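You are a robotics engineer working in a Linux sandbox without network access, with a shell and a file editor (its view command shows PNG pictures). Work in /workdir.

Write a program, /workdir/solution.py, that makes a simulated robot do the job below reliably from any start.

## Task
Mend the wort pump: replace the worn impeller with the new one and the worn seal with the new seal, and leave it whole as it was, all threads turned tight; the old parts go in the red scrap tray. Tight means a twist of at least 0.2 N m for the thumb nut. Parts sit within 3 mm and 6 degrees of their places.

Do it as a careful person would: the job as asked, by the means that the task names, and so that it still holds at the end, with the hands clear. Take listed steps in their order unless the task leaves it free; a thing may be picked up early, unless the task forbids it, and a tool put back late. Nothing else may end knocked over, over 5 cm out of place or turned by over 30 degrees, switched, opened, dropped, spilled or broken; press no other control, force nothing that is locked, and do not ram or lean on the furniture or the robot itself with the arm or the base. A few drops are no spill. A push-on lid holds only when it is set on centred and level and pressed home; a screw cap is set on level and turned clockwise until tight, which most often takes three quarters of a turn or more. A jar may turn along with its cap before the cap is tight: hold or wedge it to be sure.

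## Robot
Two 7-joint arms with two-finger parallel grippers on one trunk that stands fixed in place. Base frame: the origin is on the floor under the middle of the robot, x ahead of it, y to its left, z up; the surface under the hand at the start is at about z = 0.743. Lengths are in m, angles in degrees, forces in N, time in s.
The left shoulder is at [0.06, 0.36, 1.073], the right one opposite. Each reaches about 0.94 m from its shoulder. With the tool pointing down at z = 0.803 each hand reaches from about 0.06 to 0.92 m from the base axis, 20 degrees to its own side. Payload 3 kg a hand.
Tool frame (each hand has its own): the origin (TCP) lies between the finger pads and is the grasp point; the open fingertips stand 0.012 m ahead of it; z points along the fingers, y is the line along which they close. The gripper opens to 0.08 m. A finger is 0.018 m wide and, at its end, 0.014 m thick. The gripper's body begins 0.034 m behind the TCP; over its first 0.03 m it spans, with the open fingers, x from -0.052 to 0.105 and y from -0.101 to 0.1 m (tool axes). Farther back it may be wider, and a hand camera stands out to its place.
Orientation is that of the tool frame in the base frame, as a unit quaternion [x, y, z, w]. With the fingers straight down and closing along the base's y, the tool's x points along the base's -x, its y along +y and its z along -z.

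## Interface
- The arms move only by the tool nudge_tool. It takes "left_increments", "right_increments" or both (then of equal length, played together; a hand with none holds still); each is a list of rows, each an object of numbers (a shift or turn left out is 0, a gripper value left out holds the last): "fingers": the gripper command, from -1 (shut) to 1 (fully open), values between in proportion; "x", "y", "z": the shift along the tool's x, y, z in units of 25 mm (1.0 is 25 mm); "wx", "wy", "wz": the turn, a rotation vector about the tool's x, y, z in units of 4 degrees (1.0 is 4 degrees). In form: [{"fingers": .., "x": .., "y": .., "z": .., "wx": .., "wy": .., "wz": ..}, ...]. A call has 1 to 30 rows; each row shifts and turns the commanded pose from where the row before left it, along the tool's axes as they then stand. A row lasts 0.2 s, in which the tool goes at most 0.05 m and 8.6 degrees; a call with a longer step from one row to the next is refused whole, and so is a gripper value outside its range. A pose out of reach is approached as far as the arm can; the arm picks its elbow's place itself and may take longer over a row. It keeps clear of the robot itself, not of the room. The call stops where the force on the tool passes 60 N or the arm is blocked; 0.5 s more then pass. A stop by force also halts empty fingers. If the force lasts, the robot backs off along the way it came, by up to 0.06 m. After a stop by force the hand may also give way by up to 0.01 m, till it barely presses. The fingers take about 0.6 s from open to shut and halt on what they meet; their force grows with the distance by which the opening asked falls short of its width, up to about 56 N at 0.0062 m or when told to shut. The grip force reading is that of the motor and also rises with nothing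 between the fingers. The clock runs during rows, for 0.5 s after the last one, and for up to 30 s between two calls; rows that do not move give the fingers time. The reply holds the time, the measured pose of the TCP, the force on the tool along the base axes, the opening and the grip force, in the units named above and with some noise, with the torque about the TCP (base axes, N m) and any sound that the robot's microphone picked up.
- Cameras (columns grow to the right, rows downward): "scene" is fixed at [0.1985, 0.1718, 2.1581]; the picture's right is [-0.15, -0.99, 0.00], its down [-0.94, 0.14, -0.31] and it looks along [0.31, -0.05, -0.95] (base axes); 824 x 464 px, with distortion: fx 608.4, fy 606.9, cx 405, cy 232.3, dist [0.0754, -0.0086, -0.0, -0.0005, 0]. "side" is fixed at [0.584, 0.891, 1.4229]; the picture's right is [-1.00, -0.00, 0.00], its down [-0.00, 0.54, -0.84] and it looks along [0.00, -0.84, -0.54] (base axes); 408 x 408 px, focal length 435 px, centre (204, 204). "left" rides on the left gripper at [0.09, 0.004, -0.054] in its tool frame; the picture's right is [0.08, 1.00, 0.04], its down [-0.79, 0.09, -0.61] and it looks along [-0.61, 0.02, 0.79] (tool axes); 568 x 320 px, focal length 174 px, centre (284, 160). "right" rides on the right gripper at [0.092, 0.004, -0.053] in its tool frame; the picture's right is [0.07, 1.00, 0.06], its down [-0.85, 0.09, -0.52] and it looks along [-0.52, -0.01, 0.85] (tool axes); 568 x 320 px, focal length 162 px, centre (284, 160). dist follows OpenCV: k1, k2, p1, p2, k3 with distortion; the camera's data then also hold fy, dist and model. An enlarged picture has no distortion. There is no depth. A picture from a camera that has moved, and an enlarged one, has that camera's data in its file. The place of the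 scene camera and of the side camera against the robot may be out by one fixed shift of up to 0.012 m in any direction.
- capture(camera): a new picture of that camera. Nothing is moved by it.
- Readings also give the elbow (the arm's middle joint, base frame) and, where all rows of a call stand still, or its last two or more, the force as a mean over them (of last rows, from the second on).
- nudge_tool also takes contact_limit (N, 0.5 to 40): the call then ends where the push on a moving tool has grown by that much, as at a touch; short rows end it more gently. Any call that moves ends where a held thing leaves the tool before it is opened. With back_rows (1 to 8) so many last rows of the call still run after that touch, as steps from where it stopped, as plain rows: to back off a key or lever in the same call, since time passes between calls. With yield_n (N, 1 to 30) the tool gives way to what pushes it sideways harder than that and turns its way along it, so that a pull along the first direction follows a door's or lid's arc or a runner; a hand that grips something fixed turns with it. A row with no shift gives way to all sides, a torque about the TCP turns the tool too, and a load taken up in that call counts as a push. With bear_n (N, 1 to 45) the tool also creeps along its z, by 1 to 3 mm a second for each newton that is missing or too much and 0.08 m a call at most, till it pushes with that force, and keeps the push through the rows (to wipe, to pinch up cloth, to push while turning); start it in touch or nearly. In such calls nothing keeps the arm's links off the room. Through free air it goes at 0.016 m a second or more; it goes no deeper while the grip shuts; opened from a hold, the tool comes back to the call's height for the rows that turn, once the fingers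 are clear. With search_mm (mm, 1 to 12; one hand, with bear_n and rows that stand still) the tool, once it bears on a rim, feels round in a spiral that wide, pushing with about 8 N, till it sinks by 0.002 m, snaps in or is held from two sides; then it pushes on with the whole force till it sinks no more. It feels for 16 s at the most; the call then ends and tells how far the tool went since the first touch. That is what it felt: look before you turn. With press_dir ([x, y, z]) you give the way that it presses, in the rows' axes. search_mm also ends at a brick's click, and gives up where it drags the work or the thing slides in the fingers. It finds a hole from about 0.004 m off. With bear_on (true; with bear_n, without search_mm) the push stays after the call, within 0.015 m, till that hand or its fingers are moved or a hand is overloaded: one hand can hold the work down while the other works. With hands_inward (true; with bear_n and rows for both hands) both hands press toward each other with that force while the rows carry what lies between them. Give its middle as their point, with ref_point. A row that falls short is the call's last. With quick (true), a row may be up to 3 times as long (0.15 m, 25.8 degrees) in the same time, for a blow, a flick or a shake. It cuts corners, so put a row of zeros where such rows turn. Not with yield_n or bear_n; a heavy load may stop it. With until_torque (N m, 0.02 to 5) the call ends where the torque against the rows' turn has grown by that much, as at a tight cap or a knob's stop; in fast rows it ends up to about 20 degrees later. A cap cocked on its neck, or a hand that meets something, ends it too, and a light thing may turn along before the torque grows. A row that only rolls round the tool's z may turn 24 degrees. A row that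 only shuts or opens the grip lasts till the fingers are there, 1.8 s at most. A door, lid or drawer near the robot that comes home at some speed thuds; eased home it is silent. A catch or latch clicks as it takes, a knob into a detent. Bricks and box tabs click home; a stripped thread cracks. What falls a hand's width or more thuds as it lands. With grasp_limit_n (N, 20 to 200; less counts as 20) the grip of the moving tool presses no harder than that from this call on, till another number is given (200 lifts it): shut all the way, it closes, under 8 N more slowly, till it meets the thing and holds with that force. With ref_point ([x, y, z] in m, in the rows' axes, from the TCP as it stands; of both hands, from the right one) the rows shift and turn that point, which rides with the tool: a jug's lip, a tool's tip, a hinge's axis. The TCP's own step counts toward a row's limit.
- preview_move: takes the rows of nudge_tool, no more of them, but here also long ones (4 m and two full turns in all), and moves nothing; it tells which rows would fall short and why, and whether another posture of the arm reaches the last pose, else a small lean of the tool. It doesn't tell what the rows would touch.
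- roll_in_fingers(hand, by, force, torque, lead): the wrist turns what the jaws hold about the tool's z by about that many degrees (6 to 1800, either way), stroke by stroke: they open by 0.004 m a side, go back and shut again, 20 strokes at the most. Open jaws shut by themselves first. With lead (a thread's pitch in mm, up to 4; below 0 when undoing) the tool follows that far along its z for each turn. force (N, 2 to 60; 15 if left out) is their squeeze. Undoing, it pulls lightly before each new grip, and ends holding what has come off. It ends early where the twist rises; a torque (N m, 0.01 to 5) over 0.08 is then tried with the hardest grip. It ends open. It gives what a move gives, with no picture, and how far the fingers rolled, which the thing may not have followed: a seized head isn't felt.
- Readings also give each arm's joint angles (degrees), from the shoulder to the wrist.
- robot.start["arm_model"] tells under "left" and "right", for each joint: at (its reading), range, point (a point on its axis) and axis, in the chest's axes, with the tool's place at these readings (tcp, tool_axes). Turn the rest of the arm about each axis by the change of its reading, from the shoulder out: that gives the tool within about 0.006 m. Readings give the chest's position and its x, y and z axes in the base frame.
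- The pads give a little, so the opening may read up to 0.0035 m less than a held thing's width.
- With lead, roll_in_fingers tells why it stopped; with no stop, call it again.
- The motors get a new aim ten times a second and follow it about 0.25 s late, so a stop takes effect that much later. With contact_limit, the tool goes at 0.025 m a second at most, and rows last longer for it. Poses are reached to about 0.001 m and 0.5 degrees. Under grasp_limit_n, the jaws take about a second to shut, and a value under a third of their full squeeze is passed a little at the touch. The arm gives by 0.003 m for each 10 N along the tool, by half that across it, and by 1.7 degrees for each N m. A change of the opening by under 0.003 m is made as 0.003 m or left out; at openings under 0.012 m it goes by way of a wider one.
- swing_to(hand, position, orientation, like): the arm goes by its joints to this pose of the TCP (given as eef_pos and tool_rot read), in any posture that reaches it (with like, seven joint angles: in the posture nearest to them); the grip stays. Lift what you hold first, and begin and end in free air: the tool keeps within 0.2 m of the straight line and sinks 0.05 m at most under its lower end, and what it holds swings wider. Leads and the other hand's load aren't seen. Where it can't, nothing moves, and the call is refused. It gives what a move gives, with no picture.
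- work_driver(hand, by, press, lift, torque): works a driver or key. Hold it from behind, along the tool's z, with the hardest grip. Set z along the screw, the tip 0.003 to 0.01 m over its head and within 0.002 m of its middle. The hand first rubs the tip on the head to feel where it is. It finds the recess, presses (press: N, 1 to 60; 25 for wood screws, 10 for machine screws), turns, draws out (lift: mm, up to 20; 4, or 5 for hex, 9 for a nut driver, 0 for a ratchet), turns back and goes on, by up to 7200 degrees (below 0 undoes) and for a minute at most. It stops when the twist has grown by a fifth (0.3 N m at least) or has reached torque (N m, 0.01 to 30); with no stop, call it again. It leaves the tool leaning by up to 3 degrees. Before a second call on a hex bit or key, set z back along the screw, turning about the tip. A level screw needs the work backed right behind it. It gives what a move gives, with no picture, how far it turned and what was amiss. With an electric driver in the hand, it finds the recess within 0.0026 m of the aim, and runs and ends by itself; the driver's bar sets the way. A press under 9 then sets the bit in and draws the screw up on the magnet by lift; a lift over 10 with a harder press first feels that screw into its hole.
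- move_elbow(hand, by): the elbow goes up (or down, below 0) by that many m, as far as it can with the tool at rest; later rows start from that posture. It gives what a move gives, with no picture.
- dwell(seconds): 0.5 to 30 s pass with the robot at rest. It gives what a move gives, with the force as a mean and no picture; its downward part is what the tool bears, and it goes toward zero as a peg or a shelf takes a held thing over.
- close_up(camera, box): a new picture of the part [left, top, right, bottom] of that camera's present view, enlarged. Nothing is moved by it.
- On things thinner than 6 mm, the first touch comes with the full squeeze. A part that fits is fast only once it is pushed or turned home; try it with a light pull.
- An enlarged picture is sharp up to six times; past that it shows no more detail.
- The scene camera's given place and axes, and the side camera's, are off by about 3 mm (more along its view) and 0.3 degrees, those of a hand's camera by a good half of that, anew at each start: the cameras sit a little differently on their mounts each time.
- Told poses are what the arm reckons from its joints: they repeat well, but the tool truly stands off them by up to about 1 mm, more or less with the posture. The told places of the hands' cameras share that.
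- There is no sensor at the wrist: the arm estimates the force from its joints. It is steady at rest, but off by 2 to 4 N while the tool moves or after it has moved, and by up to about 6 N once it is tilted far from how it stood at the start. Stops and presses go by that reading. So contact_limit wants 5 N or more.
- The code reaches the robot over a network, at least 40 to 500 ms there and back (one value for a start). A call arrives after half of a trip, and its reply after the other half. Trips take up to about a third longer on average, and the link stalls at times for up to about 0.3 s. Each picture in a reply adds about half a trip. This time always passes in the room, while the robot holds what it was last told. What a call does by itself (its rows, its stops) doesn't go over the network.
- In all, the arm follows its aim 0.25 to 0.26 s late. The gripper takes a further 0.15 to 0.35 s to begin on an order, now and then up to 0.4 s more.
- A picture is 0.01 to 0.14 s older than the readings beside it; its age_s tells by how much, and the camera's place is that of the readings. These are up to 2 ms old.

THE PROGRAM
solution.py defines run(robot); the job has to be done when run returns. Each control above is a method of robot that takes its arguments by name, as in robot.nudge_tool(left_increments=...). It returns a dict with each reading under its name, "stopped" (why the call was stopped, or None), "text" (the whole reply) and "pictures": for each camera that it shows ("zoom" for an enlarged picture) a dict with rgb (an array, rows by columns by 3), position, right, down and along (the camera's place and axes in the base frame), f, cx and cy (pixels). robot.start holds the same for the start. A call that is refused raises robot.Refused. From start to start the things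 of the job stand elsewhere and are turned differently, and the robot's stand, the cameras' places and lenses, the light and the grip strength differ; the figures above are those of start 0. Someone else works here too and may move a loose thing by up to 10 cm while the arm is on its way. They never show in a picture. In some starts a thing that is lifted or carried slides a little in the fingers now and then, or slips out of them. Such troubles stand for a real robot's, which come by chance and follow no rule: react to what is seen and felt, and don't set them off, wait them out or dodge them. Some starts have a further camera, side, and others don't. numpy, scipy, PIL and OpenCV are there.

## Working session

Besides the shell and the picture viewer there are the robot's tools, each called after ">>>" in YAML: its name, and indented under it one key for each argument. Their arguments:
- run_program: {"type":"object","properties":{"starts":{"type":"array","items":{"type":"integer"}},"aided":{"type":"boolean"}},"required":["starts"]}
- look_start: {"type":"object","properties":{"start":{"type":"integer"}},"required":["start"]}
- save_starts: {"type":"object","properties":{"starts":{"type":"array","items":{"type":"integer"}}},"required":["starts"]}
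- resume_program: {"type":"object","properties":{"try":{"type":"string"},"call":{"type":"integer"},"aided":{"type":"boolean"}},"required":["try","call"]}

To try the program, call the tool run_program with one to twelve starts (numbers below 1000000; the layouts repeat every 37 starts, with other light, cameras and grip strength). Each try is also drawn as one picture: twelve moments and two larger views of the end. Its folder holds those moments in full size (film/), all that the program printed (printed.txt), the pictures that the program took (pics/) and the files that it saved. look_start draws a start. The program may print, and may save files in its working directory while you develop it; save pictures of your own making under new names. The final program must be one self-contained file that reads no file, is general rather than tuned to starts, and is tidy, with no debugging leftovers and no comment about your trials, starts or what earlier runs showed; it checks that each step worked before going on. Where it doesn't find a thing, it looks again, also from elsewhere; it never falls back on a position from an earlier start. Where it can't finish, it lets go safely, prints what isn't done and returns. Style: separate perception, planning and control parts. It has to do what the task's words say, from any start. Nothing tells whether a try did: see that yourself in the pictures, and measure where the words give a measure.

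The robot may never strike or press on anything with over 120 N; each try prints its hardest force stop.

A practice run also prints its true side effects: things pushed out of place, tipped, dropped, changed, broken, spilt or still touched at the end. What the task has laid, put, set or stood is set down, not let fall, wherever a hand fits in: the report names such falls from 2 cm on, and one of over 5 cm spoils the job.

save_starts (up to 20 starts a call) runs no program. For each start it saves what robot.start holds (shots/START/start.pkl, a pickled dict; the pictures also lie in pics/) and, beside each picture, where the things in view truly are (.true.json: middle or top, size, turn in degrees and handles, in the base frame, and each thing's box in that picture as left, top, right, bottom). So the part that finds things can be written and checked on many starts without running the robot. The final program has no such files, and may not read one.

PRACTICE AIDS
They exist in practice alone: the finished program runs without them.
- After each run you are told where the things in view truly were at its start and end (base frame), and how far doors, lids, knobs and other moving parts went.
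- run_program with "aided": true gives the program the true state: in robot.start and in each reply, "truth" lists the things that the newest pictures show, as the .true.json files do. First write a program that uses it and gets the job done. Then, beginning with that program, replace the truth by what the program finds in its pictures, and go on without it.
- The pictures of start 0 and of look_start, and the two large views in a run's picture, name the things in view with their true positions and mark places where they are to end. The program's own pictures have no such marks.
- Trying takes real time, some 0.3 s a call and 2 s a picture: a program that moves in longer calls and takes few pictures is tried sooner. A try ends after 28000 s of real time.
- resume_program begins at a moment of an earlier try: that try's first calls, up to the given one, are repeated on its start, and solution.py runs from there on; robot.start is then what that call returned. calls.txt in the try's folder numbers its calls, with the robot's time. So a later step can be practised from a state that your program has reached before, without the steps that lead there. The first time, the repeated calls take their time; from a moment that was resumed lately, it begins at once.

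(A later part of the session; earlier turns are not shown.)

```bash
cd /workdir && cat src/5_handling.py
```

```text
# ======================================================================================================
# The job
# ======================================================================================================

SEEN, SURE = 0.5, 0.75      # the share of a part's outline that must be found in a picture, and that ends a search
HOVER = 0.06                # how far above a grip the hand looks at the part
TRIES = 5


class Handler:
    """Finds, takes, carries and sets down parts with either hand. One hand works at a time; the other rests."""

    def __init__(self, robot):
        link = Link(robot)
        self.arms = {side: Arm(link, side) for side in SIDES}
        self.cameras = {side: Camera(link, side, arm) for side, arm in self.arms.items()}
        self.scene = Camera(link, 'scene')
        self.bench = None
        self.mirages = []       # the tops of sightings that did not bear a nearer look

    @property
    def fitter(self):
        """The arm that works on the pump."""
        return self.nearest_arm(self.bench.pump.studs(0))

    def reaches(self, first):
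        return [first.reach] + [arm.reach for arm in self.arms.values() if arm is not first]

    def nearest_arm(self, points):
        return min(self.arms.values(), key=lambda arm: apart(points, arm.reach.shoulder).max())

    def rest(self, but=None):
        for arm in self.arms.values():
            if arm is not but and apart(arm.pos, arm.reach.rest().pos) > 0.03:
                arm.travel(*plan_path(arm.reach, arm.aim, arm.reach.rest(), self.bench))

    def go(self, arm, goal, opening=None):
        self.rest(but=arm)
        arm.travel(*plan_path(arm.reach, arm.aim, goal, self.bench, arm.hold), opening)

    # ---- Looking

    def calibrate(self):
        """Draw both hands back and see by their fingers how their cameras sit."""
        for side, arm in self.arms.items():
            camera, rest = self.cameras[side], arm.reach.rest()
            for yaw in (0, 40, -40):
                arm.fly([rest._replace(yaw=yaw)], 0.08)
                error = camera_error(camera.close(arm.pos, 0.036))
                if error is not None:
                    camera.error = camera.error + error
                    break

    def survey(self):
        """Find the pump, the tray and the room on the table. Returns the tops of the nuts."""
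        for guess in pump_candidates(self.scene.whole()):
            view = self.scene.close(guess.axis(0.17), 0.1)
            found = measure_pump([view], guess, 0.008, 0)
            if found:
                break
        else:
            raise Trouble('the pump was not seen')
        rough = found[0]
        self.map_bench(rough)
        self.bench.parts = [Part('cover', COVER, rough.scale, Seat(rough.axis(COVER_Z + 0.02), 0.0))]
        arm, views = self.fitter, []
        for yaw in sorted(arm.reach.yaws(rough.foot, 120, rough.outlet + 60), reverse=arm.side == 'left'):
            self.go(arm, Pose(rough.axis(COVER_Z) + 0.07 * UP, yaw, 0.0), 0.08)
            views.append(self.cameras[arm.side].close(rough.axis(NUT_SEATED_Z), 0.065))
        found = measure_pump(views, rough, 0.028, 0.028)
        if not found:
            raise Trouble('the pump could not be measured')
        seen, knobs = found
        top_z = self.feel_height(arm, [seen.axis(COVER_Z)])
        spots = plan_spots([arm.reach], Part('fingers', NUT, 1), self.bench)
        table_z = self.feel_height(arm, [at(spot, seen.foot[2]) for spot in spots])
        pump = Pump(at(seen.foot, table_z), (top_z - table_z) / COVER_Z, seen.outlet)
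        self.scene.error = self.scene.error + fixed_camera_error(view, rough, pump)
        self.map_bench(pump)
        return knobs + pump.axis(COVER_Z) - seen.axis(COVER_Z)

    def map_bench(self, pump):
        self.rest()
        views = [self.scene.whole()] + [camera.first for camera in self.cameras.values()]
        tray = next(filter(None, (find_tray(view, pump) for view in views)), None)
        if not tray:
            raise Trouble('the scrap tray was not seen')
        floor = box_of_shifts((tray.length / 2 - 0.01, tray.width / 2 - 0.01, 0), 0.02) @ about_z(tray.yaw).T
        known = [(*point, 0.005) for point in tray.middle + floor + TRAY_H * UP]
        for arm in self.arms.values():
            arm.reach.table_z = pump.foot[2]
        self.bench = Bench(pump, tray, [], *map_table(views, pump, known + [(*pump.axis(COVER_Z), PLATE_R * pump.scale)]))

    def feel_height(self, arm, points):
        """The height of a surface, felt with the fingertips at one of these points where it was seen."""
        for point in points:
            pose = Pose(point + FINGERTIP * UP, bearing(point - arm.reach.shoulder), 0.0)
            self.go(arm, raised(pose, 0.04), 0.012)
            if not arm.creep(raised(pose, 0.008)):
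                arm.touch(raised(pose, -0.012))
            if not arm.push(0.004) and abs(arm.pos[2] - pose.pos[2]) < 0.008:
                return arm.pos[2] - FINGERTIP
        raise Trouble('nothing was felt where a surface was seen')

    def unclaimed(self, part, sightings):
        """The sightings that are not of another part of the same kind."""
        others = [other for other in self.bench.parts if other is not part and other.kind is part.kind and not other.lost]
        return [sighting for sighting in sightings if sighting.support > SEEN
                and all(np.linalg.norm(sighting.top - other.top) > part.radius for other in others)]

    def accept(self, part, sighting):
        part.top, part.axes, part.felt, part.lost = sighting.top, sighting.axes, False, False
        part.fitted = part.kind is not NUT and self.bench.pump.carries(part)

    def sight(self, arm, part):
        """Look at a part from the hand that hovers over it. Returns whether it is there."""
        view = self.cameras[arm.side].close(part.middle, part.radius + 0.03)
        if part.kind is SEAL:
            sightings = find_ring(view, part, part.top, self.bench.table_z + np.array([0, TRAY_FLOOR, REST_H]))
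        else:
            tilt = min(TILTS[part.kind], key=lambda tilt: abs(tilt - part.tilt))
            sightings = find_resting(view, part, tilt, at(part.middle, part.top[2] - part.rise(tilt)), 0.025)
        sightings = self.unclaimed(part, sightings)
        if sightings:
            self.accept(part, sightings[0])
        return bool(sightings)

    def look_on_pump(self, part):
        """See how a part lies on the pump, from another side if need be. Returns whether it is there."""
        arm, above = self.fitter, part.seat.top + (HOVER + FINGERTIP) * UP
        for yaw in sorted(arm.reach.yaws(above, 90, arm.aim.yaw), key=lambda yaw: abs(yaw - arm.aim.yaw)):
            self.go(arm, Pose(above, yaw, 0.0), 0.08)
            if self.sight(arm, part):
                return True
        return False

    def confirm(self, arm, part, learn=False):
        """Sight a part; where its place was known by touch and it is seen near there, that place stands.

        With learn, the difference is put down to the camera.
        """
        top, axes, felt = part.top, part.axes, part.felt
        if not self.sight(arm, part):
            return False
        if felt and apart(top, part.top) < (0.005 if learn else 0.002):
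            if learn:
                self.cameras[arm.side].learn(top - part.top)
            part.top, part.felt = top, True
            if part.kind is NUT or np.abs(axes - part.axes).max() < 0.025:
                part.axes = axes
        return True

    def search(self, part):
        """Look for a part: in its seat if it was lost near there, then all over with the scene camera, then from the hands."""
        patches = plan_search(part, self.bench)
        if part.lost and apart(part.top, part.seat.top) < 0.06 and not self.doubt(part.seat.top):
            part.top, part.axes = part.seat.top, about_z(part.seat.yaw)
            if self.look_on_pump(part):
                return
        for from_hands in (False, True):
            sightings = []
            for place, reach in patches:
                sightings += self.scan(self.camera_over(place, from_hands), part, place, reach)
                if any(sighting.support > SURE for sighting in sightings):
                    break
            if sightings:
                self.accept(part, max(sightings, key=lambda sighting: sighting.support))
                return
        raise Trouble(f'the {part.name} was not found')

    def doubt(self, top):
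        return 0.2 * sum(np.linalg.norm(top - mirage) < 0.01 for mirage in self.mirages)

    def camera_over(self, place, from_hands):
        """Get a free view of the place, for the scene camera or for that of the nearer hand. Returns the camera."""
        if not from_hands:
            self.rest()
            return self.scene
        arm = self.nearest_arm(place)
        self.go(arm, plan_lookout(arm.reach, place, self.bench), 0.08)
        return self.cameras[arm.side]

    def scan(self, camera, part, place, reach):
        """Sightings of a part on one patch. A seal is put half way between its floor and the height of its rest."""
        view, sightings = camera.close(place, reach + max(part.radius, part.height)), []
        for tilt in TILTS[part.kind]:
            for top, axes, support in find_resting(view, part, tilt, place, reach):
                rise = max(self.bench.floor_z(top) - place[2], REST_H / 2 * (part.kind is SEAL))
                top = view.at_height(top, top[2] + rise)
                sightings += self.unclaimed(part, [Sighting(top, axes, support - self.doubt(top))])
            if any(sighting.support > SURE for sighting in sightings):
                break
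        return sightings

    def gauge(self, arm):
        """See how the held part sits, and follow what it has slid in the fingers since the last look."""
        part, before = arm.hold.part, arm.hold.seen
        view = self.cameras[arm.side].close(part.middle, part.radius + 0.02)
        top, axes, support = find_held(view, part, part.top, part.axes)[0]
        if support < SEEN:
            arm.shut()
            return
        if part.kind is SEAL:
            part.top, part.axes = top, axes
        elif before:
            shift, swing = top - arm.pos - arm.axes @ before[0], axes @ (arm.axes @ before[1]).T
            if np.linalg.norm(np.cross(shift, unit(top - view.place))) < 0.0008 and np.linalg.norm(swing[:2, 2]) < 0.03:
                return
            part.top, part.axes = part.top + shift, swing @ part.axes
        arm.hold = Hold(part, arm.pos, arm.axes, ((top - arm.pos) @ arm.axes, arm.axes.T @ axes))

    def check_tray(self, arm):
        """Look at the tray from the hand that hovers over it. Returns whether it is still in its place."""
        bench = self.bench
        tray = find_tray(self.cameras[arm.side].whole(), bench.pump, bench.tray)
        if tray and apart(tray.middle, bench.tray.middle) < 0.015:
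            return True
        arm.travel(*plan_path(arm.reach, arm.aim, arm.reach.rest(), bench, arm.hold))
        tray = find_tray(self.scene.whole(), bench.pump, bench.tray)
        if not tray:
            raise Trouble('the scrap tray was not seen')
        shift = tray.middle - bench.tray.middle
        for part in bench.parts:
            part.top = part.top + shift * bench.in_tray(part.middle, part.radius)
        bench.tray = tray
        return False

    # ---- Moving parts

    def grasp(self, arm, part, grip, force=FULL_GRIP):
        """Go down to the grip and shut. Returns whether the part is held; if not, the hand is open above it again."""
        above = arm.aim
        arm.move(raised(grip, 0.035))
        arm.creep(grip)
        if arm.pos[2] < grip.pos[2] + 0.003 and abs(arm.shut(force) - part.grip_width) < 0.0015 + 0.06 * part.grip_width:
            if part.kind is not SEAL:
                part.top = arm.centred(part.top)
            arm.hold = Hold(part, arm.pos, arm.axes)
            self.gauge(arm)
            return True
        arm.open(opening_for(part))
        arm.move(above)
        return False

    def seize(self, part, first, lean=0, cost=None):
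        """Grip a part where it stands, with this arm if that can. Returns the arm that holds it."""
        misses = 0
        for _ in range(2 * TRIES):
            grip, planned = plan_grip(self.reaches(first), part, self.bench, lean, cost), part.top
            if grip:
                arm = self.arms[grip.reach.side]
                self.go(arm, raised(grip.pose, HOVER), opening_for(part))
            if not grip or misses == 2 or not (self.confirm(arm, part) or part.fitted):
                self.mirages.append(planned)
                part.lost, misses = True, 0
                self.search(part)
            elif apart(planned, part.top) < 0.012:
                pose = amend_grip(grip, part, self.bench)
                if pose and self.grasp(arm, part, pose):
                    return arm
                misses += 1
        raise Trouble(f'the {part.name} could not be gripped')

    def bring(self, part, arm, lean=0, cost=None):
        """Get a part into this hand with about this lean, if need be by way of a place that is handier."""
        for _ in range(TRIES):
            taker = self.seize(part, arm, lean, cost)
            if taker is arm and abs(arm.hold.lean - lean) < 8:
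                return
            self.park(taker, [taker.reach, arm.reach])
        raise Trouble(f'the {part.name} could not be got into the {arm.side} hand')

    def let_go(self, arm, opening=None):
        """Stop pressing, open and rise."""
        opening = opening or opening_for(arm.hold.part)
        arm.ease()
        arm.open(opening)
        arm.fly([raised(arm.aim, 0.005), raised(arm.aim, 0.015), raised(arm.aim, HOVER)])

    def set_down(self, arm, pose):
        """Stand the held part where this pose was to put it, and see that it is there."""
        part = arm.hold.part
        foot = arm.hold.placed(pose.pos, tool_axes(pose))[0] - arm.hold.depth * UP
        self.gauge(arm)
        pose = arm.hold.pose_for(foot + arm.hold.depth * UP, pose.yaw)
        arm.move(raised(pose, 0.03))
        if arm.creep(raised(pose, 0.012)):
            raise Trouble(f'something is in the way of the {part.name}')
        arm.touch(raised(pose, -0.015))
        self.let_go(arm)
        part.top, part.axes, part.felt = at(part.foot, foot[2] + part.height), about_z(part.yaw), part.kind is not SEAL
        if not self.confirm(arm, part, learn=not arm.aim.lean):
            part.lost = True
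            self.search(part)

    def park(self, arm, reaches):
        """Stand the held part on the table where these arms can take it."""
        for spot in plan_spots(reaches, arm.hold.part, self.bench):
            pose = plan_set_down(arm.reach, arm.hold, arm.aim.yaw, [spot], self.bench)
            if pose:
                self.go(arm, raised(pose, HOVER))
                return self.set_down(arm, pose)
        raise Trouble(f'no room to put the {arm.hold.part.name} down')

    def free_hands(self):
        """After a mishap: get the hands empty and clear of the work."""
        for arm in self.arms.values():
            if apart(arm.pos, arm.reach.rest().pos) > 0.03 or arm.hold:
                arm.take_aim()
                if arm.hold and not arm.hold.part.fitted:
                    arm.move(arm.reach.nearest(raised(arm.aim, HOVER)), step=0.004)
                    self.park(arm, [arm.reach])
                else:
                    self.let_go(arm, min(arm.width + 0.008, 0.08))

    def find_lost(self):
        for part in self.bench.parts if self.bench else []:
            if part.lost:
                self.search(part)

    def scrap(self, part):
        """Put a part into the tray, from the hand that holds it or from the table."""
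        for _ in range(TRIES):
            nearest = self.nearest_arm(self.bench.tray.middle)
            arm = next((arm for arm in self.arms.values() if arm.hold), None)
            if not arm and self.bench.in_tray(part.middle, part.radius):
                return
            arm = arm or self.seize(part, nearest)
            for look in (True, False):
                pose = plan_set_down(arm.reach, arm.hold, arm.aim.yaw, tray_places(self.bench.tray), self.bench)
                if not pose:
                    self.park(arm, [arm.reach, nearest.reach])
                    break
                self.go(arm, raised(pose, HOVER))
                if not look or self.check_tray(arm):
                    self.set_down(arm, pose)
                    break
        raise Trouble(f'the {part.name} did not get into the tray')
```

```bash
cd /workdir && cat src/6_job.py
```

```text
TIGHT = 0.55        # the twist that a tight nut must bear, in N m: well above what is asked, since the reading is rough
LIGHT, FIRM = 0.008, 0.027      # how far the hand lags behind its aim in a light push and in a firm one
NUT_GRIP = 30       # the squeeze for running a nut down: the pads slip before the thread is strained, in N


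class Repair:
    """The steps of the job."""

    def __init__(self, robot):
        self.hands = Handler(robot)
        self.parts = {}

    bench = property(lambda self: self.hands.bench)
    pump = property(lambda self: self.bench.pump)
    fitter = property(lambda self: self.hands.fitter)

    def steps(self):
        nuts = [f'nut {number}' for number in (1, 2, 3)]
        return ([('survey the table', self.survey)]
                + [(f'take {nut} off', self.remove_nut, nut) for nut in nuts]
                + [('take the cover off', self.remove_cover),
                   ('scrap the worn impeller', self.scrap_impeller), ('scrap the worn seal', self.scrap_seal),
                   ('fit the new impeller', self.fit_impeller), ('fit the new seal', self.fit_seal),
                   ('put the cover on', self.fit_cover)]
                + [(f'put {nut} on', self.fit_nut, nut) for nut in nuts]
                + [('tighten the nuts', self.tighten, nuts), ('draw the hands back', self.hands.rest)])

    def survey(self):
        self.hands.calibrate()
        knobs = self.hands.survey()
        bench, pump = self.bench, self.pump
        impeller_seat, seal_seat = Seat(pump.axis(IMPELLER_Z), pump.outlet + 23), Seat(pump.axis(SEAT_Z + SEAL.height), 0.0)
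        parts = [(f'nut {index + 1}', NUT, Seat(top, 0.0)) for index, top in enumerate(knobs)]
        parts += [('cover', COVER, Seat(pump.axis(COVER_Z), pump.outlet)),
                  ('worn impeller', IMPELLER, impeller_seat), ('worn seal', SEAL, seal_seat)]
        bench.parts = [Part(name, kind, pump.scale, seat, fitted=True) for name, kind, seat in parts]
        for part in (Part('new impeller', IMPELLER, pump.scale, impeller_seat), Part('new seal', SEAL, pump.scale, seal_seat)):
            self.hands.search(part)
            bench.adopt(part)
        self.parts = {part.name: part for part in bench.parts}

    # ---- Nuts

    def reach_for_nut(self, nut, undoing):
        """Plan the strokes and bring the open fingers round the knob, ready for the first."""
        strokes = plan_strokes(self.hands.reaches(self.fitter), nut.top, self.bench.posts(nut))
        arm = self.hands.arms[strokes.reach.side]
        grip = Pose(nut.top - nut.grip_depth * UP, strokes.low if undoing else strokes.high, strokes.lean)
        self.hands.go(arm, raised(grip, 0.035), nut.grip_width + 0.008)
        arm.move(raised(grip, 0.02))
        if arm.creep(raised(grip, 0.004)):
            raise Trouble(f'the fingers did not get round {nut.name}')
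        return arm, strokes

    @staticmethod
    def surround_nut(arm, nut, yaw):
        """Turn the open fingers back to this yaw and lower them round the knob."""
        if arm.aim.yaw != yaw:
            arm.roll(yaw)
        arm.move(arm.aim._replace(pos=nut.top - nut.grip_depth * UP))

    @staticmethod
    def grip_nut(arm, nut, force):
        if abs(arm.shut(force) - nut.grip_width) > 0.003:
            raise Trouble(f'{nut.name} is not between the fingers')
        nut.top = arm.centred(nut.top)

    @staticmethod
    def release_nut(arm, nut):
        nut.top = arm.centred(nut.top)
        arm.open(nut.grip_width + 0.008)
        arm.fly([arm.aim._replace(pos=nut.top + 0.003 * UP)])

    def remove_nut(self, name):
        nut, entered = self.parts[name], self.pump.axis(NUT_ENTERED_Z)[2]
        if not nut.fitted:
            return
        arm, (_, _, low, high) = self.reach_for_nut(nut, True)
        for _ in range(int(12 * 360 / (high - low))):
            self.surround_nut(arm, nut, low)
            self.grip_nut(arm, nut, FULL_GRIP)
            rise = np.clip(entered - nut.top[2], 0, PITCH * (high - low) / 360)
            arm.roll(high, rise)
            nut.top = nut.top + rise * UP
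            if arm.push(-0.004) and arm.push(-0.008):
                break
            self.release_nut(arm, nut)
        else:
            raise Trouble(f'{name} does not come off')
        nut.seat = Seat(at(nut.top, entered), 0.0)
        nut.top, nut.fitted = arm.pos + nut.grip_depth * UP, False
        arm.hold = Hold(nut, arm.pos, arm.axes)
        arm.move(raised(arm.aim, 0.025))
        self.hands.gauge(arm)
        self.hands.park(arm, [arm.reach])

    def fit_nut(self, name):
        nut = self.parts[name]
        seat = nut.seat.top
        if not nut.fitted:
            reach, lean, _, high = plan_strokes(self.hands.reaches(self.fitter), seat, self.bench.posts(nut))
            arm = self.hands.arms[reach.side]
            self.hands.bring(nut, arm, lean)
            self.hands.go(arm, raised(arm.hold.pose_for(seat, high), 0.06))
            self.hands.gauge(arm)
            _, _, low, high = plan_strokes([reach], seat, self.bench.posts(nut), [arm.hold.lean])
            self.enter(arm, arm.hold.pose_for(seat, high), 0.003, 10)
            arm.follow([raised(arm.hold.pose_for(nut.top, yaw), -0.002 - PITCH * (high - yaw) / 360)
                        for yaw in np.arange(high, low, -8)], until_torque=1.0)
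            if arm.push(-0.008):
                raise Trouble(f'{name} did not catch its thread')
            nut.top, nut.axes, nut.fitted = seat - PITCH * (high - arm.aim.yaw) / 360 * UP, np.eye(3), True
            self.release_nut(arm, nut)
        self.wind_down(nut, self.pump.axis(NUT_SEATED_Z)[2] + 0.002)

    def wind_down(self, nut, z):
        """Turn a nut clockwise until by count its top is at height z, or it is tight. Returns whether it is tight."""
        arm, (_, _, low, high) = self.reach_for_nut(nut, False)
        counted, lowest, tight = nut.top[2], self.pump.axis(NUT_SEATED_Z)[2], False
        while counted > z and not tight:
            self.surround_nut(arm, nut, high)
            tight = counted < lowest and self.is_tight(arm, nut)
            if not tight:
                self.grip_nut(arm, nut, NUT_GRIP)
                arm.roll(low, -PITCH * (high - low) / 360)
                counted -= PITCH * (high - low) / 360
                nut.top = at(nut.top, max(counted, lowest))
            self.release_nut(arm, nut)
        return tight

    def is_tight(self, arm, nut):
        """Turn degree by degree, first with open fingers to learn the wrist's own friction, then with the hardest grip."""
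        def twists(count):
            for _ in range(count):
                arm.move(arm.aim._replace(yaw=arm.aim.yaw - 1))
                yield arm.twist

        idle = np.mean(list(twists(5))[1:])
        self.grip_nut(arm, nut, FULL_GRIP)
        return any(twist > idle + TIGHT for twist in twists(6))

    def tighten(self, names):
        """Turn the nuts tight, twice round, as the cover may settle."""
        for name in 2 * names:
            if not self.wind_down(self.parts[name], self.pump.axis(NUT_SEATED_Z)[2] - 0.006):
                raise Trouble(f'{name} does not get tight')

    # ---- Cover and impeller

    def enter(self, arm, home, depth, force):
        """Lower the held part toward its home pose, feeling for the way in, until it is less than depth above it."""
        self.hands.go(arm, raised(home, depth + 0.02))
        arm.touch(raised(home, -0.004))
        if arm.pos[2] > home.pos[2] + depth:
            arm.push(0.003)
        if arm.pos[2] > home.pos[2] + depth:
            arm.feel_for_hole(force, 5)
        if not home.pos[2] - 0.003 < arm.pos[2] < home.pos[2] + depth:
            raise Trouble(f'the {arm.hold.part.name} does not find its way in')

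    def press_home(self, home, opening, lag):
        """Press with the fingertips until the hand lags by so much at most. Returns whether it stalls at the home pose."""
        arm = self.fitter
        self.hands.go(arm, raised(home, 0.03), opening)
        arm.touch(home)
        stalled = arm.press(home.pos[2], lag)
        arm.move(raised(home, 0.03))
        return stalled

    def over_seat(self, part, period):
        """Carry the held part over its seat and see how it sits in the hand. Returns the hand's pose for home."""
        arm, (top, yaw) = self.fitter, part.seat
        poses = [arm.hold.pose_for(top, turned) for turned in arm.reach.yaws(top, period, yaw - arm.hold.turn)]
        home = best_pose(arm.reach, poses, self.bench.posts(part), opening_for(part))
        if not home:
            raise Trouble(f'the {part.name} sits badly in the hand')
        self.hands.go(arm, raised(home, 0.07))
        self.hands.gauge(arm)
        return arm.hold.pose_for(top, home.yaw + wrap(yaw - arm.hold.turn - home.yaw, period))

    def cover_grip_cost(self, pose):
        """The camera should face the cover's three lugs, and the wrist must have that turn over the pump too."""
        turn = wrap(pose.yaw - self.parts['cover'].yaw)
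        over = [Pose(self.pump.foot, yaw, 0.0) for yaw in self.fitter.reach.yaws(self.pump.foot, 360, self.pump.outlet + turn)]
        return abs(turn) / 60 if over and self.fitter.reach.strain(over[0]) < 0.93 else np.inf

    def draw_off(self, part, height, cost=None):
        """Grip a part of the pump and pull it straight up. If it was in its seat, the grip tells best where that is."""
        arm = self.hands.seize(part, self.fitter, cost=cost)
        if apart(part.top, part.seat.top) < 0.003:
            part.seat = Seat(part.top, part.yaw)
        if arm.move(raised(arm.aim, height), step=0.004) or arm.aim.pos[2] - arm.pos[2] > 0.003:
            raise Trouble(f'the {part.name} does not come off')
        part.fitted = False
        return arm

    def expect(self, part):
        if not self.hands.look_on_pump(part):
            part.lost = True
            raise Trouble(f'the {part.name} was not seen on the pump')

    def remove_cover(self):
        if self.parts['cover'].fitted:
            arm = self.draw_off(self.parts['cover'], 0.035, self.cover_grip_cost)
            self.hands.park(arm, [arm.reach])

    def fit_cover(self):
        arm, cover = self.fitter, self.parts['cover']
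        self.hands.bring(cover, arm, cost=self.cover_grip_cost)
        self.insert(cover, self.over_seat(cover, 360), 0.005, 20, 0.012)
        self.expect(cover)
        if abs(wrap(cover.yaw - cover.seat.yaw)) > 10 or not self.press_top(cover, LIGHT):
            raise Trouble('the cover does not sit as it did')

    def scrap_impeller(self):
        worn = self.parts['worn impeller']
        if worn.fitted:
            self.draw_off(worn, 0.08)
            self.parts['new impeller'].seat = worn.seat
        self.hands.scrap(worn)

    def fit_impeller(self):
        impeller = self.parts['new impeller']
        if impeller.fitted:
            arm = self.draw_off(impeller, 0.08)
            self.hands.park(arm, [arm.reach])
        self.hands.bring(impeller, self.fitter)
        self.insert(impeller, self.over_seat(impeller, 60), impeller.height - 0.002, 30, FIRM)
        if not self.press_top(impeller, FIRM):
            raise Trouble('the new impeller is not home')

    def insert(self, part, home, depth, force, lag):
        """Enter the held part, push it home and let go."""
        arm = self.fitter
        self.enter(arm, home, depth, force)
        if not arm.press(home.pos[2], lag):
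            raise Trouble(f'the {part.name} does not go home')
        self.hands.let_go(arm)
        part.top, part.axes, part.fitted = part.seat.top, about_z(part.yaw), True

    def press_top(self, part, lag):
        return self.press_home(Pose(part.seat.top + FINGERTIP * UP, self.fitter.aim.yaw, 0.0), 0.012, lag)

    # ---- Seals

    def over_spigot(self, across, height):
        """The fitter's pose with its fingertips at this height of the pump, either side of the axis in this direction."""
        reach, point = self.fitter.reach, self.pump.axis(height) + FINGERTIP * UP
        return min((Pose(point, yaw, 0.0) for yaw in reach.yaws(point, 180, across + 90)), key=reach.strain)

    def grip_rim(self, seal, way, height):
        """Shut the fingers lightly on either side of the spigot. Returns whether the seal is between them."""
        arm, grip = self.fitter, self.over_spigot(way, height)
        self.hands.go(arm, raised(grip, 0.04), 2 * seal.radius + 0.01)
        return not arm.creep(grip) and abs(arm.shut(25) - 2 * seal.radius) < 0.004

    def lift_seal(self, seal):
        """Lift a seal off the spigot by its rim and leave it on top, off centre."""
        arm, way = self.fitter, self.pump.outlet + BETWEEN_STUDS[0]
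        if self.grip_rim(seal, way, SEAT_Z + 0.001):
            arm.move(raised(arm.aim, 0.0105 * seal.scale), step=0.005)
            arm.move(shifted(arm.aim, 0.008 * heading(way)), step=0.005)
        self.hands.let_go(arm, 2 * seal.radius + 0.006)

    def shove_seal(self, seal):
        """Push a seal that hangs on the spigot farther off centre, until there is room for a finger inside its high side."""
        arm, way = self.fitter, bearing(seal.top - self.pump.foot)
        pose = self.over_spigot(way + 90, SPIGOT_Z + 0.002)
        start, end = (shifted(pose, (offset - seal.radius - 0.009) * heading(way))
                      for offset in (apart(seal.top, self.pump.foot) - 0.003, 0.0195 * seal.scale))
        self.hands.go(arm, raised(start, 0.03), 0.0)
        if not arm.creep(start):
            arm.creep(end, 0.003)
            arm.move(shifted(arm.aim, -0.002 * heading(way)))

    def pick_seal_off(self, seal):
        """Take a seal off the pump by its wall."""
        arm = self.fitter
        for _ in range(2 * TRIES):
            grip = plan_perched_grip(arm.reach, seal, self.bench)
            if grip:
                self.hands.go(arm, raised(grip, HOVER), opening_for(seal))
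                if self.hands.grasp(arm, seal, grip):
                    seal.fitted = False
                    if not arm.creep(raised(arm.aim, 0.04)):
                        return
                    seal.fitted = True
                    self.hands.let_go(arm)
            elif 0.005 < apart(seal.top, self.pump.foot):
                self.shove_seal(seal)
            else:
                self.lift_seal(seal)
            self.expect(seal)
        raise Trouble(f'the {seal.name} does not come off')

    def scrap_seal(self):
        worn = self.parts['worn seal']
        if worn.fitted:
            if not worn.felt:
                self.expect(worn)
            self.pick_seal_off(worn)
        self.hands.scrap(worn)

    def fit_seal(self):
        """Lay the seal on the pump, then coax it over the spigot according to how it is seen to lie."""
        seal, pressed = self.parts['new seal'], False
        if not seal.fitted:
            self.hands.bring(seal, self.fitter)
            self.lay_seal(seal)
        for _ in range(2 * TRIES):
            self.expect(seal)
            sunk = self.pump.axis(SPIGOT_Z)[2] - seal.foot[2]
            dip = seal.radius * np.sin(np.radians(seal.tilt))
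            low = self.pump.between_studs(bearing(seal.top - self.pump.foot + seal.radius * seal.axes[:, 2]))
            if plan_perched_grip(self.fitter.reach, seal, self.bench):
                self.pick_seal_off(seal)
                self.lay_seal(seal)
            elif seal.tilt > 5 and sunk + dip > 0.0035:
                self.right_seal(seal, low, min(sunk + dip - 0.003, 0.008))
            elif not self.press_seal(seal, low, FIRM if pressed and sunk - dip > 0.001 else LIGHT):
                self.centre_seal(seal, low)
                pressed = True
            elif not self.hands.look_on_pump(seal) or seal.tilt < 4:
                seal.top, seal.axes = seal.seat.top, np.eye(3)
                return
        raise Trouble('the new seal does not go home')

    def lay_seal(self, seal):
        """Lower the seal round the impeller as far as the finger inside it can go, and let it slide down."""
        arm, impeller = self.fitter, self.parts['new impeller']
        top = impeller.top + (FINGERTIP + 0.0008 + seal.grip_depth) * UP
        poses = [arm.hold.pose_for(top, yaw) for yaw in arm.reach.yaws(top, 10)]
        pose = best_pose(arm.reach, poses, self.pump_studs(), 0.012)
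        if not pose:
            raise Trouble('the new seal sits badly in the hand')
        self.hands.go(arm, raised(pose, 0.025))
        self.hands.gauge(arm)
        pose = arm.hold.pose_for(top, pose.yaw)
        arm.move(raised(pose, 0.012))
        arm.creep(pose._replace(pos=at(pose.pos, impeller.top[2] + FINGERTIP + 0.0008)))
        self.hands.let_go(arm, 0.012)
        seal.top, seal.fitted = self.pump.axis(SPIGOT_Z), True

    def right_seal(self, seal, way, lift):
        """A seal that rides on the spigot's edge slips over it when a finger holds its low side to the spigot and lifts."""
        arm, centred = self.fitter, self.over_spigot(way, SEAT_Z + 0.001)
        start, pressed = shifted(centred, at(seal.top - self.pump.foot, 0)), shifted(centred, -0.0085 * heading(way))
        self.hands.go(arm, raised(start, 0.035), 2 * seal.radius + 0.012)
        if not arm.creep(start):
            corners = [start, pressed, raised(pressed, lift), raised(centred, lift)]
            arm.follow([pose for a, b in zip(corners, corners[1:]) for pose in line(a, b, 0.001, 8) + [b]])

    def centre_seal(self, seal, way):
        """Take a seal that lies on top of the spigot by its rim and rub it round until it slips down."""
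        if self.grip_rim(seal, way, SPIGOT_Z - 0.004):
            self.fitter.stir(0.003, 0.0025)
        self.hands.let_go(self.fitter, 2 * seal.radius + 0.008)

    def press_seal(self, seal, way, lag):
        """Press on the seal's wall in two directions. Returns whether it is home in both."""
        return all(self.press_home(self.over_spigot(across, SEAT_Z + SEAL.height), 2 * seal.radius - seal.grip_width, lag)
                   for across in (way, self.pump.between_studs(way + 90)))

    def pump_studs(self):
        return np.column_stack([self.pump.studs(STUD_Z), np.full(3, 0.003)])


def run(robot):
    repair = Repair(robot)
    steps, mishaps = repair.steps(), 0
    while steps and mishaps < TRIES:
        _, step, *arguments = steps[0]
        try:
            if mishaps:
                repair.hands.free_hands()
                repair.hands.find_lost()
            step(*arguments)
            steps, mishaps = steps[1:], 0
        except Trouble as trouble:
            print(f'Setback: {trouble}.')
            mishaps += 1
    if not steps:
        print('The pump is mended.')
        return
    try:
        repair.hands.free_hands()
        repair.hands.rest()
    except Trouble as trouble:
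        print(f'Setback: {trouble}.')
    print('Not done: ' + ', '.join(step[0] for step in steps) + '.')
```

```bash
cd /workdir && cat dev/harness.py dev/mk.sh dev/ed.py dev/l.sh dev/r.sh dev/tq.py; ls; ls runs 2>/dev/null | tail -8; nproc
```

```text
# ---- development only
import pickle, traceback, time, copy, os, sys
np.set_printoptions(suppress=True, precision=4, linewidth=200)
_log = open('log.txt', 'w'); TRUTH = {}; FRESH = set(); CALLS = [0]; CLOCK = [0]; REP = [None]; DEPTH = [0]; AGE = {}
def log(*a):
    _log.write('%4d %4.0f ' % (CALLS[0], CLOCK[0]) + ' ' * DEPTH[0] + ' '.join(str(x) for x in a) + '\n'); _log.flush()
mm = lambda v: (np.asarray(v, float) * 1000).round(1)
def tname(part): return 'thumb nut' if part.kind == NUT else 'pump cover' if part.kind == COVER else part.name
def tmid(t):
    c = np.array(t.get('centre', t.get('top')))
    if t['name'] == 'pump cover' and t['tilt'] < 10: c = c - 0.0063 * heading(t['yaw'])
    return c
def true_of(part):
    ts = TRUTH.get(tname(part))
    if not ts or part.top is None: return None
    return min(ts, key=lambda t: np.linalg.norm(tmid(t) - part.middle))
def vs(part):
    t = true_of(part)
    if part.top is None: return part.name + ' nowhere'
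    s = f'{part.name} {part.middle.round(3)} tilt {part.tilt:.0f}'
    if t is None: return s
    dy = wrap(part.yaw - t['yaw'] - 23, 60) if part.kind == IMPELLER else wrap(part.yaw - t['yaw']) if part.kind == COVER else 0
    return s + f'/{t["tilt"]} ERR {mm(part.middle - tmid(t))}' + (f' dy {dy:.1f}' if dy else '') + ('' if tname(part) in FRESH else ' (stale)')
INHAND = {}; SUP = ['']
def note(rep):
    tr = rep.get('truth')
    if not tr: return
    if isinstance(tr, dict): tr = tr.get('things', [])
    new = {}
    for t in tr: new.setdefault(t['name'], []).append(t)
    arms = list(REP[0].hands.arms.values()) if REP[0] else []
    for n, ts in new.items():
        if n in TRUTH and len(ts) <= len(TRUTH[n]):
            for t in ts:
                o = min(TRUTH[n], key=lambda o: np.linalg.norm(tmid(o) - tmid(t)))
                if np.linalg.norm(tmid(o) - tmid(t)) > 0.006 and all(np.linalg.norm(a.pos - tmid(t)) > 0.05 for a in arms): log('!MOVED', n, tmid(o), '->', tmid(t), o['yaw'], t['yaw'], t.get('tilt'))
    TRUTH.update(new); FRESH.clear(); FRESH.update(new)
    for a in arms:
        if a.hold and tname(a.hold.part) in FRESH:
            t = min(TRUTH[tname(a.hold.part)], key=lambda t: np.linalg.norm(tmid(t) - a.pos)); loc = (tmid(t) - a.pos) @ a.axes
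            if np.linalg.norm(loc) < 0.06:
                if a.side in INHAND and (np.linalg.norm(loc - INHAND[a.side][0]) > 0.0022 or abs(t['tilt'] - INHAND[a.side][1]) > 2): log('!SLID', t['name'], mm(INHAND[a.side][0]), mm(loc), 'tilt', INHAND[a.side][1], t['tilt']); del INHAND[a.side]
                INHAND.setdefault(a.side, (loc, t['tilt']))
        elif not a.hold: INHAND.pop(a.side, None)
_call = Link.call; _raw = open('raw.txt', 'w')
def call(self, name, **k):
    CALLS[0] += 1
    try: rep = _call(self, name, **k)
    except Refusal as e: log('REFUSED', e, str(k)[:200]); raise
    CLOCK[0] = self.readings['clock']; note(rep)
    side = 'left' if 'left_increments' in k else 'right'; r = self.readings
    if name == 'nudge_tool':
        rows = k[side + '_increments']
        _raw.write(f"{CALLS[0]} {side[0]} n={len(rows)} dz={sum(q.get('z', 0) for q in rows) * 25:.1f} wz={sum(q.get('wz', 0) for q in rows) * 4:.0f} f={rows[0].get('fingers', '')!s:.5} {[v for n, v in k.items() if 'incr' not in n]} p={r[side + '_eef_pos']} F={r[side + '_ft_force']} T={r[side + '_torque'][2]} w={r[side + '_width']} q={np.round(r[side + '_joint angles'])[[0, 1, 2, 6]].astype(int)} {(rep['stopped'] or '')[29:90]}\n"); _raw.flush()
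    for l in rep.get('text', '').split('\n'):
        if 'out of reach' in l or 'passed its limit' in l or 'sound' in l.lower() or 'heard' in l.lower() or 'search_mm' in k and ('felt' in l or 'search' in l): log('TEXT', l[:250])
    return rep
Link.call = call
_cview = Camera._view
def cview(self, picture):
    v = _cview(self, picture); v.call = CALLS[0]; v.cam = self.name; return v
Camera._view = cview
def plain(x):
    if isinstance(x, View):
        d = {k: v for k, v in x.__dict__.items() if k in ('place', 'axes', 'focal', 'centre', 'dist', 'hand', 'call', 'cam')}; d['shape'] = x.rgb.shape; return ('@View', d)
    if isinstance(x, tuple) and hasattr(x, '_fields'): return ('@' + type(x).__name__, [plain(v) for v in x])
    if isinstance(x, (Part, Pump, Bench, Hold, Reach)): return ('@' + type(x).__name__, plain(x.__dict__))
    if isinstance(x, dict): return {k: plain(v) for k, v in x.items()}
    if isinstance(x, (list, tuple)): return type(x)(plain(v) for v in x)
    return x
def record(fn):
    f = globals()[fn]
    def g(*a, **k):
        args = plain(a); t0 = time.process_time(); out = f(*a, **k)
        with open('rec.pkl', 'ab') as h: pickle.dump(dict(fn=fn, args=args, out=plain(out), truth=copy.deepcopy(TRUTH), fresh=set(FRESH), call=CALLS[0]), h)
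        if isinstance(out, list) and out and isinstance(out[0], Sighting): SUP[:] = ['sup %.2f' % out[0].support]
        return out
    globals()[fn] = g
for fn in [n for n in list(globals()) if n.startswith('find_') and n != 'find_part'] + ['measure_pump', 'map_table']: record(fn)
STALL = [0]; _press = Arm.press
def press(self, *a):
    out = _press(self, *a); STALL[0] = self.pos[2]; return out
Arm.press = press
def trace(cls, name):
    f = getattr(cls, name)
    def g(self, *a, **k):
        part = next((x for x in a if isinstance(x, Part)), None) or next((x.hold.part for x in a if isinstance(x, Arm) and x.hold), None)
        arm = next((x for x in a if isinstance(x, Arm)), None); before = part and part.top; DEPTH[0] += 1
        try: out = f(self, *a, **k)
        finally: DEPTH[0] -= 1
        arm = out if isinstance(out, Arm) else arm
        log(name, out if isinstance(out, (bool, np.bool_, float)) else '', f'{arm.side[0]} y{arm.aim.yaw:.0f} l{arm.aim.lean:.0f} w{arm.width * 1000:.1f}' if arm else '', vs(part) if part else '', 'mv %s' % mm(part.top - before) if name in ('sight', 'gauge') and before is not None else '', 'z %.1f' % (1000 * (STALL[0] - a[0].pos[2])) if name == 'press_home' else '', SUP[0] if name in ('sight', 'gauge', 'search') else '')
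        return out
    setattr(cls, name, g)
for n in ('sight', 'search', 'gauge', 'grasp', 'check_tray', 'feel_height'):
    if hasattr(Handler, n): trace(Handler, n)
for n in ('enter', 'wind_down', 'lift_seal', 'shove_seal', 'is_tight', 'right_seal', 'centre_seal', 'press_home'):
    if hasattr(Repair, n): trace(Repair, n)
class Pk(pickle.Pickler):
    def persistent_id(self, o):
        if isinstance(o, Link): return 'link'
        if isinstance(o, type) and globals().get(o.__name__) is o: return 'g:' + o.__name__
        if isinstance(o, Kind): return 'g:' + next(n for n in ('NUT', 'COVER', 'IMPELLER', 'SEAL') if globals()[n] == o)
        if isinstance(o, np.ndarray) and o.ndim > 1 and o.size > 100000: return 'z:' + repr(o.shape)
def save_state(rep):
    with open('state_%d.pkl' % CALLS[0], 'wb') as h: Pk(h).dump(rep.__dict__)
def load_state(path, link):
    class Un(pickle.Unpickler):
        def persistent_load(self, i): return link if i == 'link' else globals()[i[2:]] if i[0] == 'g' else np.zeros(eval(i[2:]), np.float32)
    return Un(open(path, 'rb')).load()
_steps = Repair.steps; RESUME = None; UNTIL = None; HOOK = {}
_init = Repair.__init__
def init(self, robot):
    if not RESUME: return _init(self, robot)
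    self.__dict__.update(load_state('/workdir/runs/%s/state_%d.pkl' % RESUME[:2], Link(robot))); CALLS[0] = RESUME[1]
Repair.__init__ = init
def steps(self):
    REP[0] = self; link = self.hands.scene.link; note(link.robot.start)
    def wrap_step(title, f):
        def g(*a):
            DEPTH[0] = 0; log('=====', title); save_state(self)
            try:
                if title in HOOK: HOOK[title](self)
                f(*a)
            except Trouble as t: log('TROUBLE', t); raise
            except Exception: log('CRASH', traceback.format_exc()); raise
            if title.startswith('survey') and TRUTH:
                log('pump', self.pump.foot, round(self.pump.scale, 4), round(self.pump.outlet, 1), 'table err', mm(self.pump.foot[2] - TRUTH['new impeller'][0]['foot_top_z'][0]), 'fitter', self.fitter.side, 'clutter', len(self.bench.clutter))
                for p in self.bench.parts: log('  ', vs(p))
        return g
    out = [(t, wrap_step(t, f), *a) for t, f, *a in _steps(self)]; titles = [s[0] for s in out]
    return out[titles.index(RESUME[2]) if RESUME else 0:titles.index(UNTIL) + 1 if UNTIL else None]
Repair.steps = steps
cd /workdir; cat src/*.py dev/harness.py > solution.py; [ -n "$1" ] && printf '%s\n' "$1" >> solution.py; python3 -m py_compile solution.py; python3 -m pyflakes solution.py 2>/dev/null | head
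def sub(f,a,b):
    f='/workdir/'+f; s=open(f).read(); assert s.count(a)==1,(f,a,s.count(a)); open(f,'w').write(s.replace(a,b))
def between(f,a,b,new):
    f='/workdir/'+f; s=open(f).read(); assert s.count(a)==1,(f,a,s.count(a)); i=s.index(a); j=s.index(b,i+1) if b else len(s); open(f,'w').write(s[:i]+new+s[j:])
H,V,P,L,C,J,K='src/1_head.py','src/2a_view.py','src/2b_parts.py','src/3_plan.py','src/4_control.py','src/5_handling.py','src/6_job.py'
# l.sh RUN FROM TO [grep]
awk -v a=$2 -v b=$3 '$1>=a && $1<=b' /workdir/runs/$1/log.txt | grep -E "${4:-.}" | sed 's/  */ /g; s/\[ /[/g; s/ \]/]/g; s/ mv \[0. 0. 0.\]//; s/^ *\([0-9]*\) [0-9]* /\1 /' | cut -c1-${W:-135}
# r.sh RUN FROM TO
awk -v a=$2 -v b=$3 '$1>=a && $1<=b' /workdir/runs/$1/raw.txt | sed 's/ q=\[[^]]*\]//; s/ T=[^ ]*//; s/ n=[0-9]*//; s/ f= / /; s/ \[\]//; s/ wz=-\?0 / /; s/the force on the tool //; s/, / /g' | cut -c1-125
import sys,re
run,a,b=sys.argv[1],int(sys.argv[2]),int(sys.argv[3]); o=''
held=False
for l in open(f'/workdir/runs/{run}/raw.txt'):
    n=int(l.split()[0])
    if not a<=n<=b: continue
    wz=int(re.search(r'wz=(\S+)',l)[1]); T=re.search(r'T=(\S+)',l)[1]; p=eval(re.search(r'p=(\[.*?\])',l)[1]); F=eval(re.search(r'F=(\[.*?\])',l)[1])
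    if 'f=-1.0' in l and ('[30]' in l or not held): o+=f'\n{n} ({p[0]:.3f},{p[1]:.3f}) F{max(map(abs,F[:2])):.0f} {"g30" if "[30]" in l else "G"} {T}:'; held=True
    elif re.search(r'f=-?0',l): held=False
    elif wz>1: o+=f' [{wz}{"!" if "torque" in l else ""} {T}]'
    elif wz==1: o+=' '+T
    elif wz<-1: o+=f' back{-wz}'
print(o)
__pycache__
dev
pics
runs
shots
solution.py
src
start0
view
047_start23
048_start23
049_start23
050_start23
051_start1
051_start23
051_start25
051_start7
2
```

```bash
cd /workdir && cat dev/off.py; ls dev
```

```text
import glob,pickle,sys,os,time,json
import numpy as np, cv2
np.set_printoptions(suppress=True,precision=4,linewidth=200)
exec(''.join(open(f).read() for f in sorted(glob.glob('/workdir/src/*.py'))))
def load(f):
    d=pickle.load(open(f,'rb')); v=View.__new__(View); v.__dict__.update(d['view']); v.rgb=cv2.imdecode(v.rgb,1).astype(np.float32); d['view']=v; d['file']=f
    return v,d
def files(tag,runs='*'): return sorted(glob.glob(f'/workdir/runs/{runs}/v[0-9][0-9][0-9]_{tag}.pkl'))
def true_top(t): return np.array([*t['centre'][:2], t['foot_top_z'][1]])
def true_pump(T):
    nuts=np.array([t['centre'] for t in T['thumb nut']]); cv=T['pump cover'][0]
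    table=T['new impeller'][0]['foot_top_z'][0]; k=(cv['foot_top_z'][1]-table)/COVER_Z
    if len(nuts)==3: foot=at((nuts-STUD_CIRCLE*k*heading(cv['yaw']+STUD_ANGLES).mean(0)).mean(0),table)
    else: foot=at(cv['centre']-0.006*k*heading(cv['yaw']),table)
    return Pump(foot,k,cv['yaw'])
def run_pump(f): return true_pump(pickle.load(open(sorted(glob.glob(os.path.dirname(f)+'/v*_scene.pkl'))[0],'rb'))['truth'])
def name(f): return f.split('/')[-2].replace('_start','s')+'/'+f.split('/')[-1][1:4]
def sheet(ims,cols,w,labels=None,out='/workdir/view/a.png'):
    o=[]
    for i,im in enumerate(ims):
        im=np.clip(im,0,255).astype(np.uint8)
        if im.ndim==2: im=np.dstack([im]*3)
        im=cv2.resize(im[:,:,::-1],(w,int(im.shape[0]*w/im.shape[1])),interpolation=cv2.INTER_AREA if w<im.shape[1] else cv2.INTER_CUBIC)
        if labels: cv2.putText(im,str(labels[i]),(3,12),0,0.4,(0,255,255),1)
        o.append(im)
    rows=[]
    for i in range(0,len(o),cols):
        r=o[i:i+cols]; h=max(x.shape[0] for x in r)
        rows.append(np.hstack([np.pad(x,((0,h-x.shape[0]),(0,0),(0,0))) for x in r]+[np.zeros((h,w,3),np.uint8)]*(cols-len(r))))
    cv2.imwrite(out,np.vstack(rows))
def ortho(v,c,half,step):
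    g=np.arange(-half,half+step/2,step); P=c+np.stack(np.meshgrid(g,g,[0.],indexing='ij'),-1)[:,:,0]
    u=v.pixels(P).astype(np.float32); return cv2.remap(v.rgb,u[...,0],u[...,1],cv2.INTER_LINEAR)
def dots(im,v,P,col=(0,255,0)):
    for u in v.pixels(np.reshape(P,(-1,3))): 
        if 0<=u[0]<im.shape[1]-.5 and 0<=u[1]<im.shape[0]-.5: cv2.circle(im,(int(round(u[0])),int(round(u[1]))),1,col,-1)
    return im
def crop(v,P,size=400,gamma=0.7):
    u=v.pixels(P); m=(u.min(0)+u.max(0))/2; h=min(np.ptp(u,axis=0).max()*0.62,300); s=size/(2*h)
    im=cv2.warpAffine(255*(v.rgb/255)**gamma,np.array([[s,0,size/2-s*m[0]],[0,s,size/2-s*m[1]]]),(size,size),flags=cv2.INTER_CUBIC)
    for q,ok in zip((u-m)*s+size/2,v.shows(P)): cv2.circle(im,(int(round(q[0])),int(round(q[1]))),1,(0,255,0) if ok else (255,0,0),-1)
    return im
import functools
@functools.lru_cache(None)
def picmap(run):
    cs=[int(l.split()[0]) for l in open(run+'/calls.txt') if 'capture' in l or 'close_up' in l]
    fs=sorted([f for f in glob.glob(run+'/pics/*.png') if '/000_' not in f.split('pics')[1]],key=lambda f:int(os.path.basename(f).split('_')[0]))
    return dict(zip(cs[::-1],fs[::-1]))
def unplain(x,run):
    if isinstance(x,tuple) and len(x)==2 and isinstance(x[0],str) and x[0].startswith('@'):
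        c=globals()[x[0][1:]]
        if c is View:
            v=View.__new__(View); v.__dict__.update(x[1]); n=v.call
            fs=[f'{run}/pics/000_{v.cam}.png'] if n==0 else [picmap(run)[n]]
            v.file=fs[0]; v.rgb=cv2.imread(fs[0])[:,:,::-1].astype(np.float32); return v
        if issubclass(c,tuple):
            o=c(*[unplain(v,run) for v in x[1]])
            return min((NUT,COVER,IMPELLER,SEAL),key=lambda k:abs(k.radius-o.radius)) if c is Kind else o
        o=c.__new__(c); o.__dict__.update(unplain(x[1],run)); return o
    if isinstance(x,dict): return {k:unplain(v,run) for k,v in x.items()}
    if isinstance(x,(list,tuple)): return type(x)(unplain(v,run) for v in x)
    return x
def recs(pat,fn=None,test=None):
    for run in sorted(glob.glob(f'/workdir/runs/{pat}')):
        if not os.path.exists(run+'/rec.pkl'): continue
        with open(run+'/rec.pkl','rb') as h:
            while True:
                try: r=pickle.load(h)
                except EOFError: break
                r['run']=run; r['name']=next((a[1]['name'] for a in r['args'] if isinstance(a,tuple) and isinstance(a[0],str) and a[0]=='@Part'),None); r['id']=run.split('/')[-1].replace('_start','s')+'/%d'%r['call']
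                if (fn is None or r['fn'] in fn) and (test is None or test(r)):
                    r['args']=unplain(r['args'],run); r['out']=unplain(r['out'],run); yield r
def tname(part): return 'thumb nut' if part.kind == NUT else 'pump cover' if part.kind == COVER else part.name
def tmid(t):
    c=np.array(t.get('centre',t.get('top')))
    return c-0.0063*heading(t['yaw']) if t['name']=='pump cover' and t['tilt']<10 else c
def serr(r,part,s):
    m=s.top-part.height/2*s.axes[:,2]; ts=r['truth'].get(tname(part))
    if not ts: return np.zeros(3)*np.nan,None
    t=min(ts,key=lambda t:np.linalg.norm(tmid(t)-m)); return ((m-tmid(t))*1000).round(1),t
def show(v,part,s,size=300):
    return crop(v,carried(outline_of(part)((v.place-s.top)@s.axes),s.top,s.axes)[:,0],size)
def state(run,call=None):
    fs=sorted(glob.glob(f'/workdir/runs/{run}/state_*.pkl'),key=lambda f:int(f.split('_')[-1][:-4])); f=fs[-1] if call is None else f'/workdir/runs/{run}/state_{call}.pkl'
    class Un(pickle.Unpickler):
        def persistent_load(self,i): return None if i=='link' else globals()[i[2:]] if i[0]=='g' else np.zeros(eval(i[2:]),np.float32)
    o=Repair.__new__(Repair); o.__dict__.update(Un(open(f,'rb')).load()); return o
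base.py
base2.py
c1.py
devhead.py
dims.py
e1.py
e10.py
e11.py
e12.py
e13.py
e14.py
e15.py
e16.py
e17.py
e18.py
e19.py
e2.py
e20.py
e3.py
e4.py
e5.py
e6.py
e7.py
e8.py
e9.py
ed.py
f1.py
f2.py
harness.py
l.sh
lg.sh
mk.sh
mont.py
off.py
p1.py
p10.py
p2.py
p3.py
p4.py
p5.py
p6.py
p7.py
p8.py
p9.py
pr.sh
r.sh
reach.py
sl.py
src_039
src_044
src_050
summ.py
t1.py
t10.py
t2.py
t3.py
t4.py
t5.py
t6.py
t7.py
t8.py
t9.py
t_col.py
tile.py
tq.py
x1.py
```

```bash
cd /workdir && grep -n "=====\|TROUBLE" runs/051_start25/log.txt | cut -c1-110; cat runs/051_start25/printed.txt | tail -12
```

```text
1:   0    0 ===== survey the table
15:  32   55 ===== take nut 1 off
19:  89  178 ===== take nut 2 off
23: 147  298 ===== take nut 3 off
27: 209  432 TROUBLE the nut 3 slipped out of the fingers
34: 230  458 ===== take nut 3 off
35: 230  458 ===== take the cover off
41: 249  566 ===== scrap the worn impeller
48: 272  610 ===== scrap the worn seal
75: 358  790 ===== fit the new impeller
87: 403  876 ===== fit the new seal
100: 448  972 ===== put the cover on
108: 474 1024 ===== put nut 1 on
115: 527 1144 ===== put nut 2 on
122: 580 1264 ===== put nut 3 on
129: 592 1287 TROUBLE the nut 3 slipped out of the fingers
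132: 599 1299 ===== put nut 3 on
145: 667 1458 ===== tighten the nuts
160: 923 1858 TROUBLE nut 2 does not get tight
161: 926 1863 ===== tighten the nuts
170:1061 2071 TROUBLE nut 1 does not get tight
171:1064 2076 ===== tighten the nuts
182:1224 2318 TROUBLE nut 2 does not get tight
183:1227 2322 ===== tighten the nuts
192:1362 2531 TROUBLE nut 1 does not get tight
193:1365 2536 ===== tighten the nuts
210:1591 2887 ===== draw the hands back
Setback: the nut 3 slipped out of the fingers.
Setback: the nut 3 slipped out of the fingers.
Setback: nut 2 does not get tight.
Setback: nut 1 does not get tight.
Setback: nut 2 does not get tight.
Setback: nut 1 does not get tight.
The pump is mended.
```

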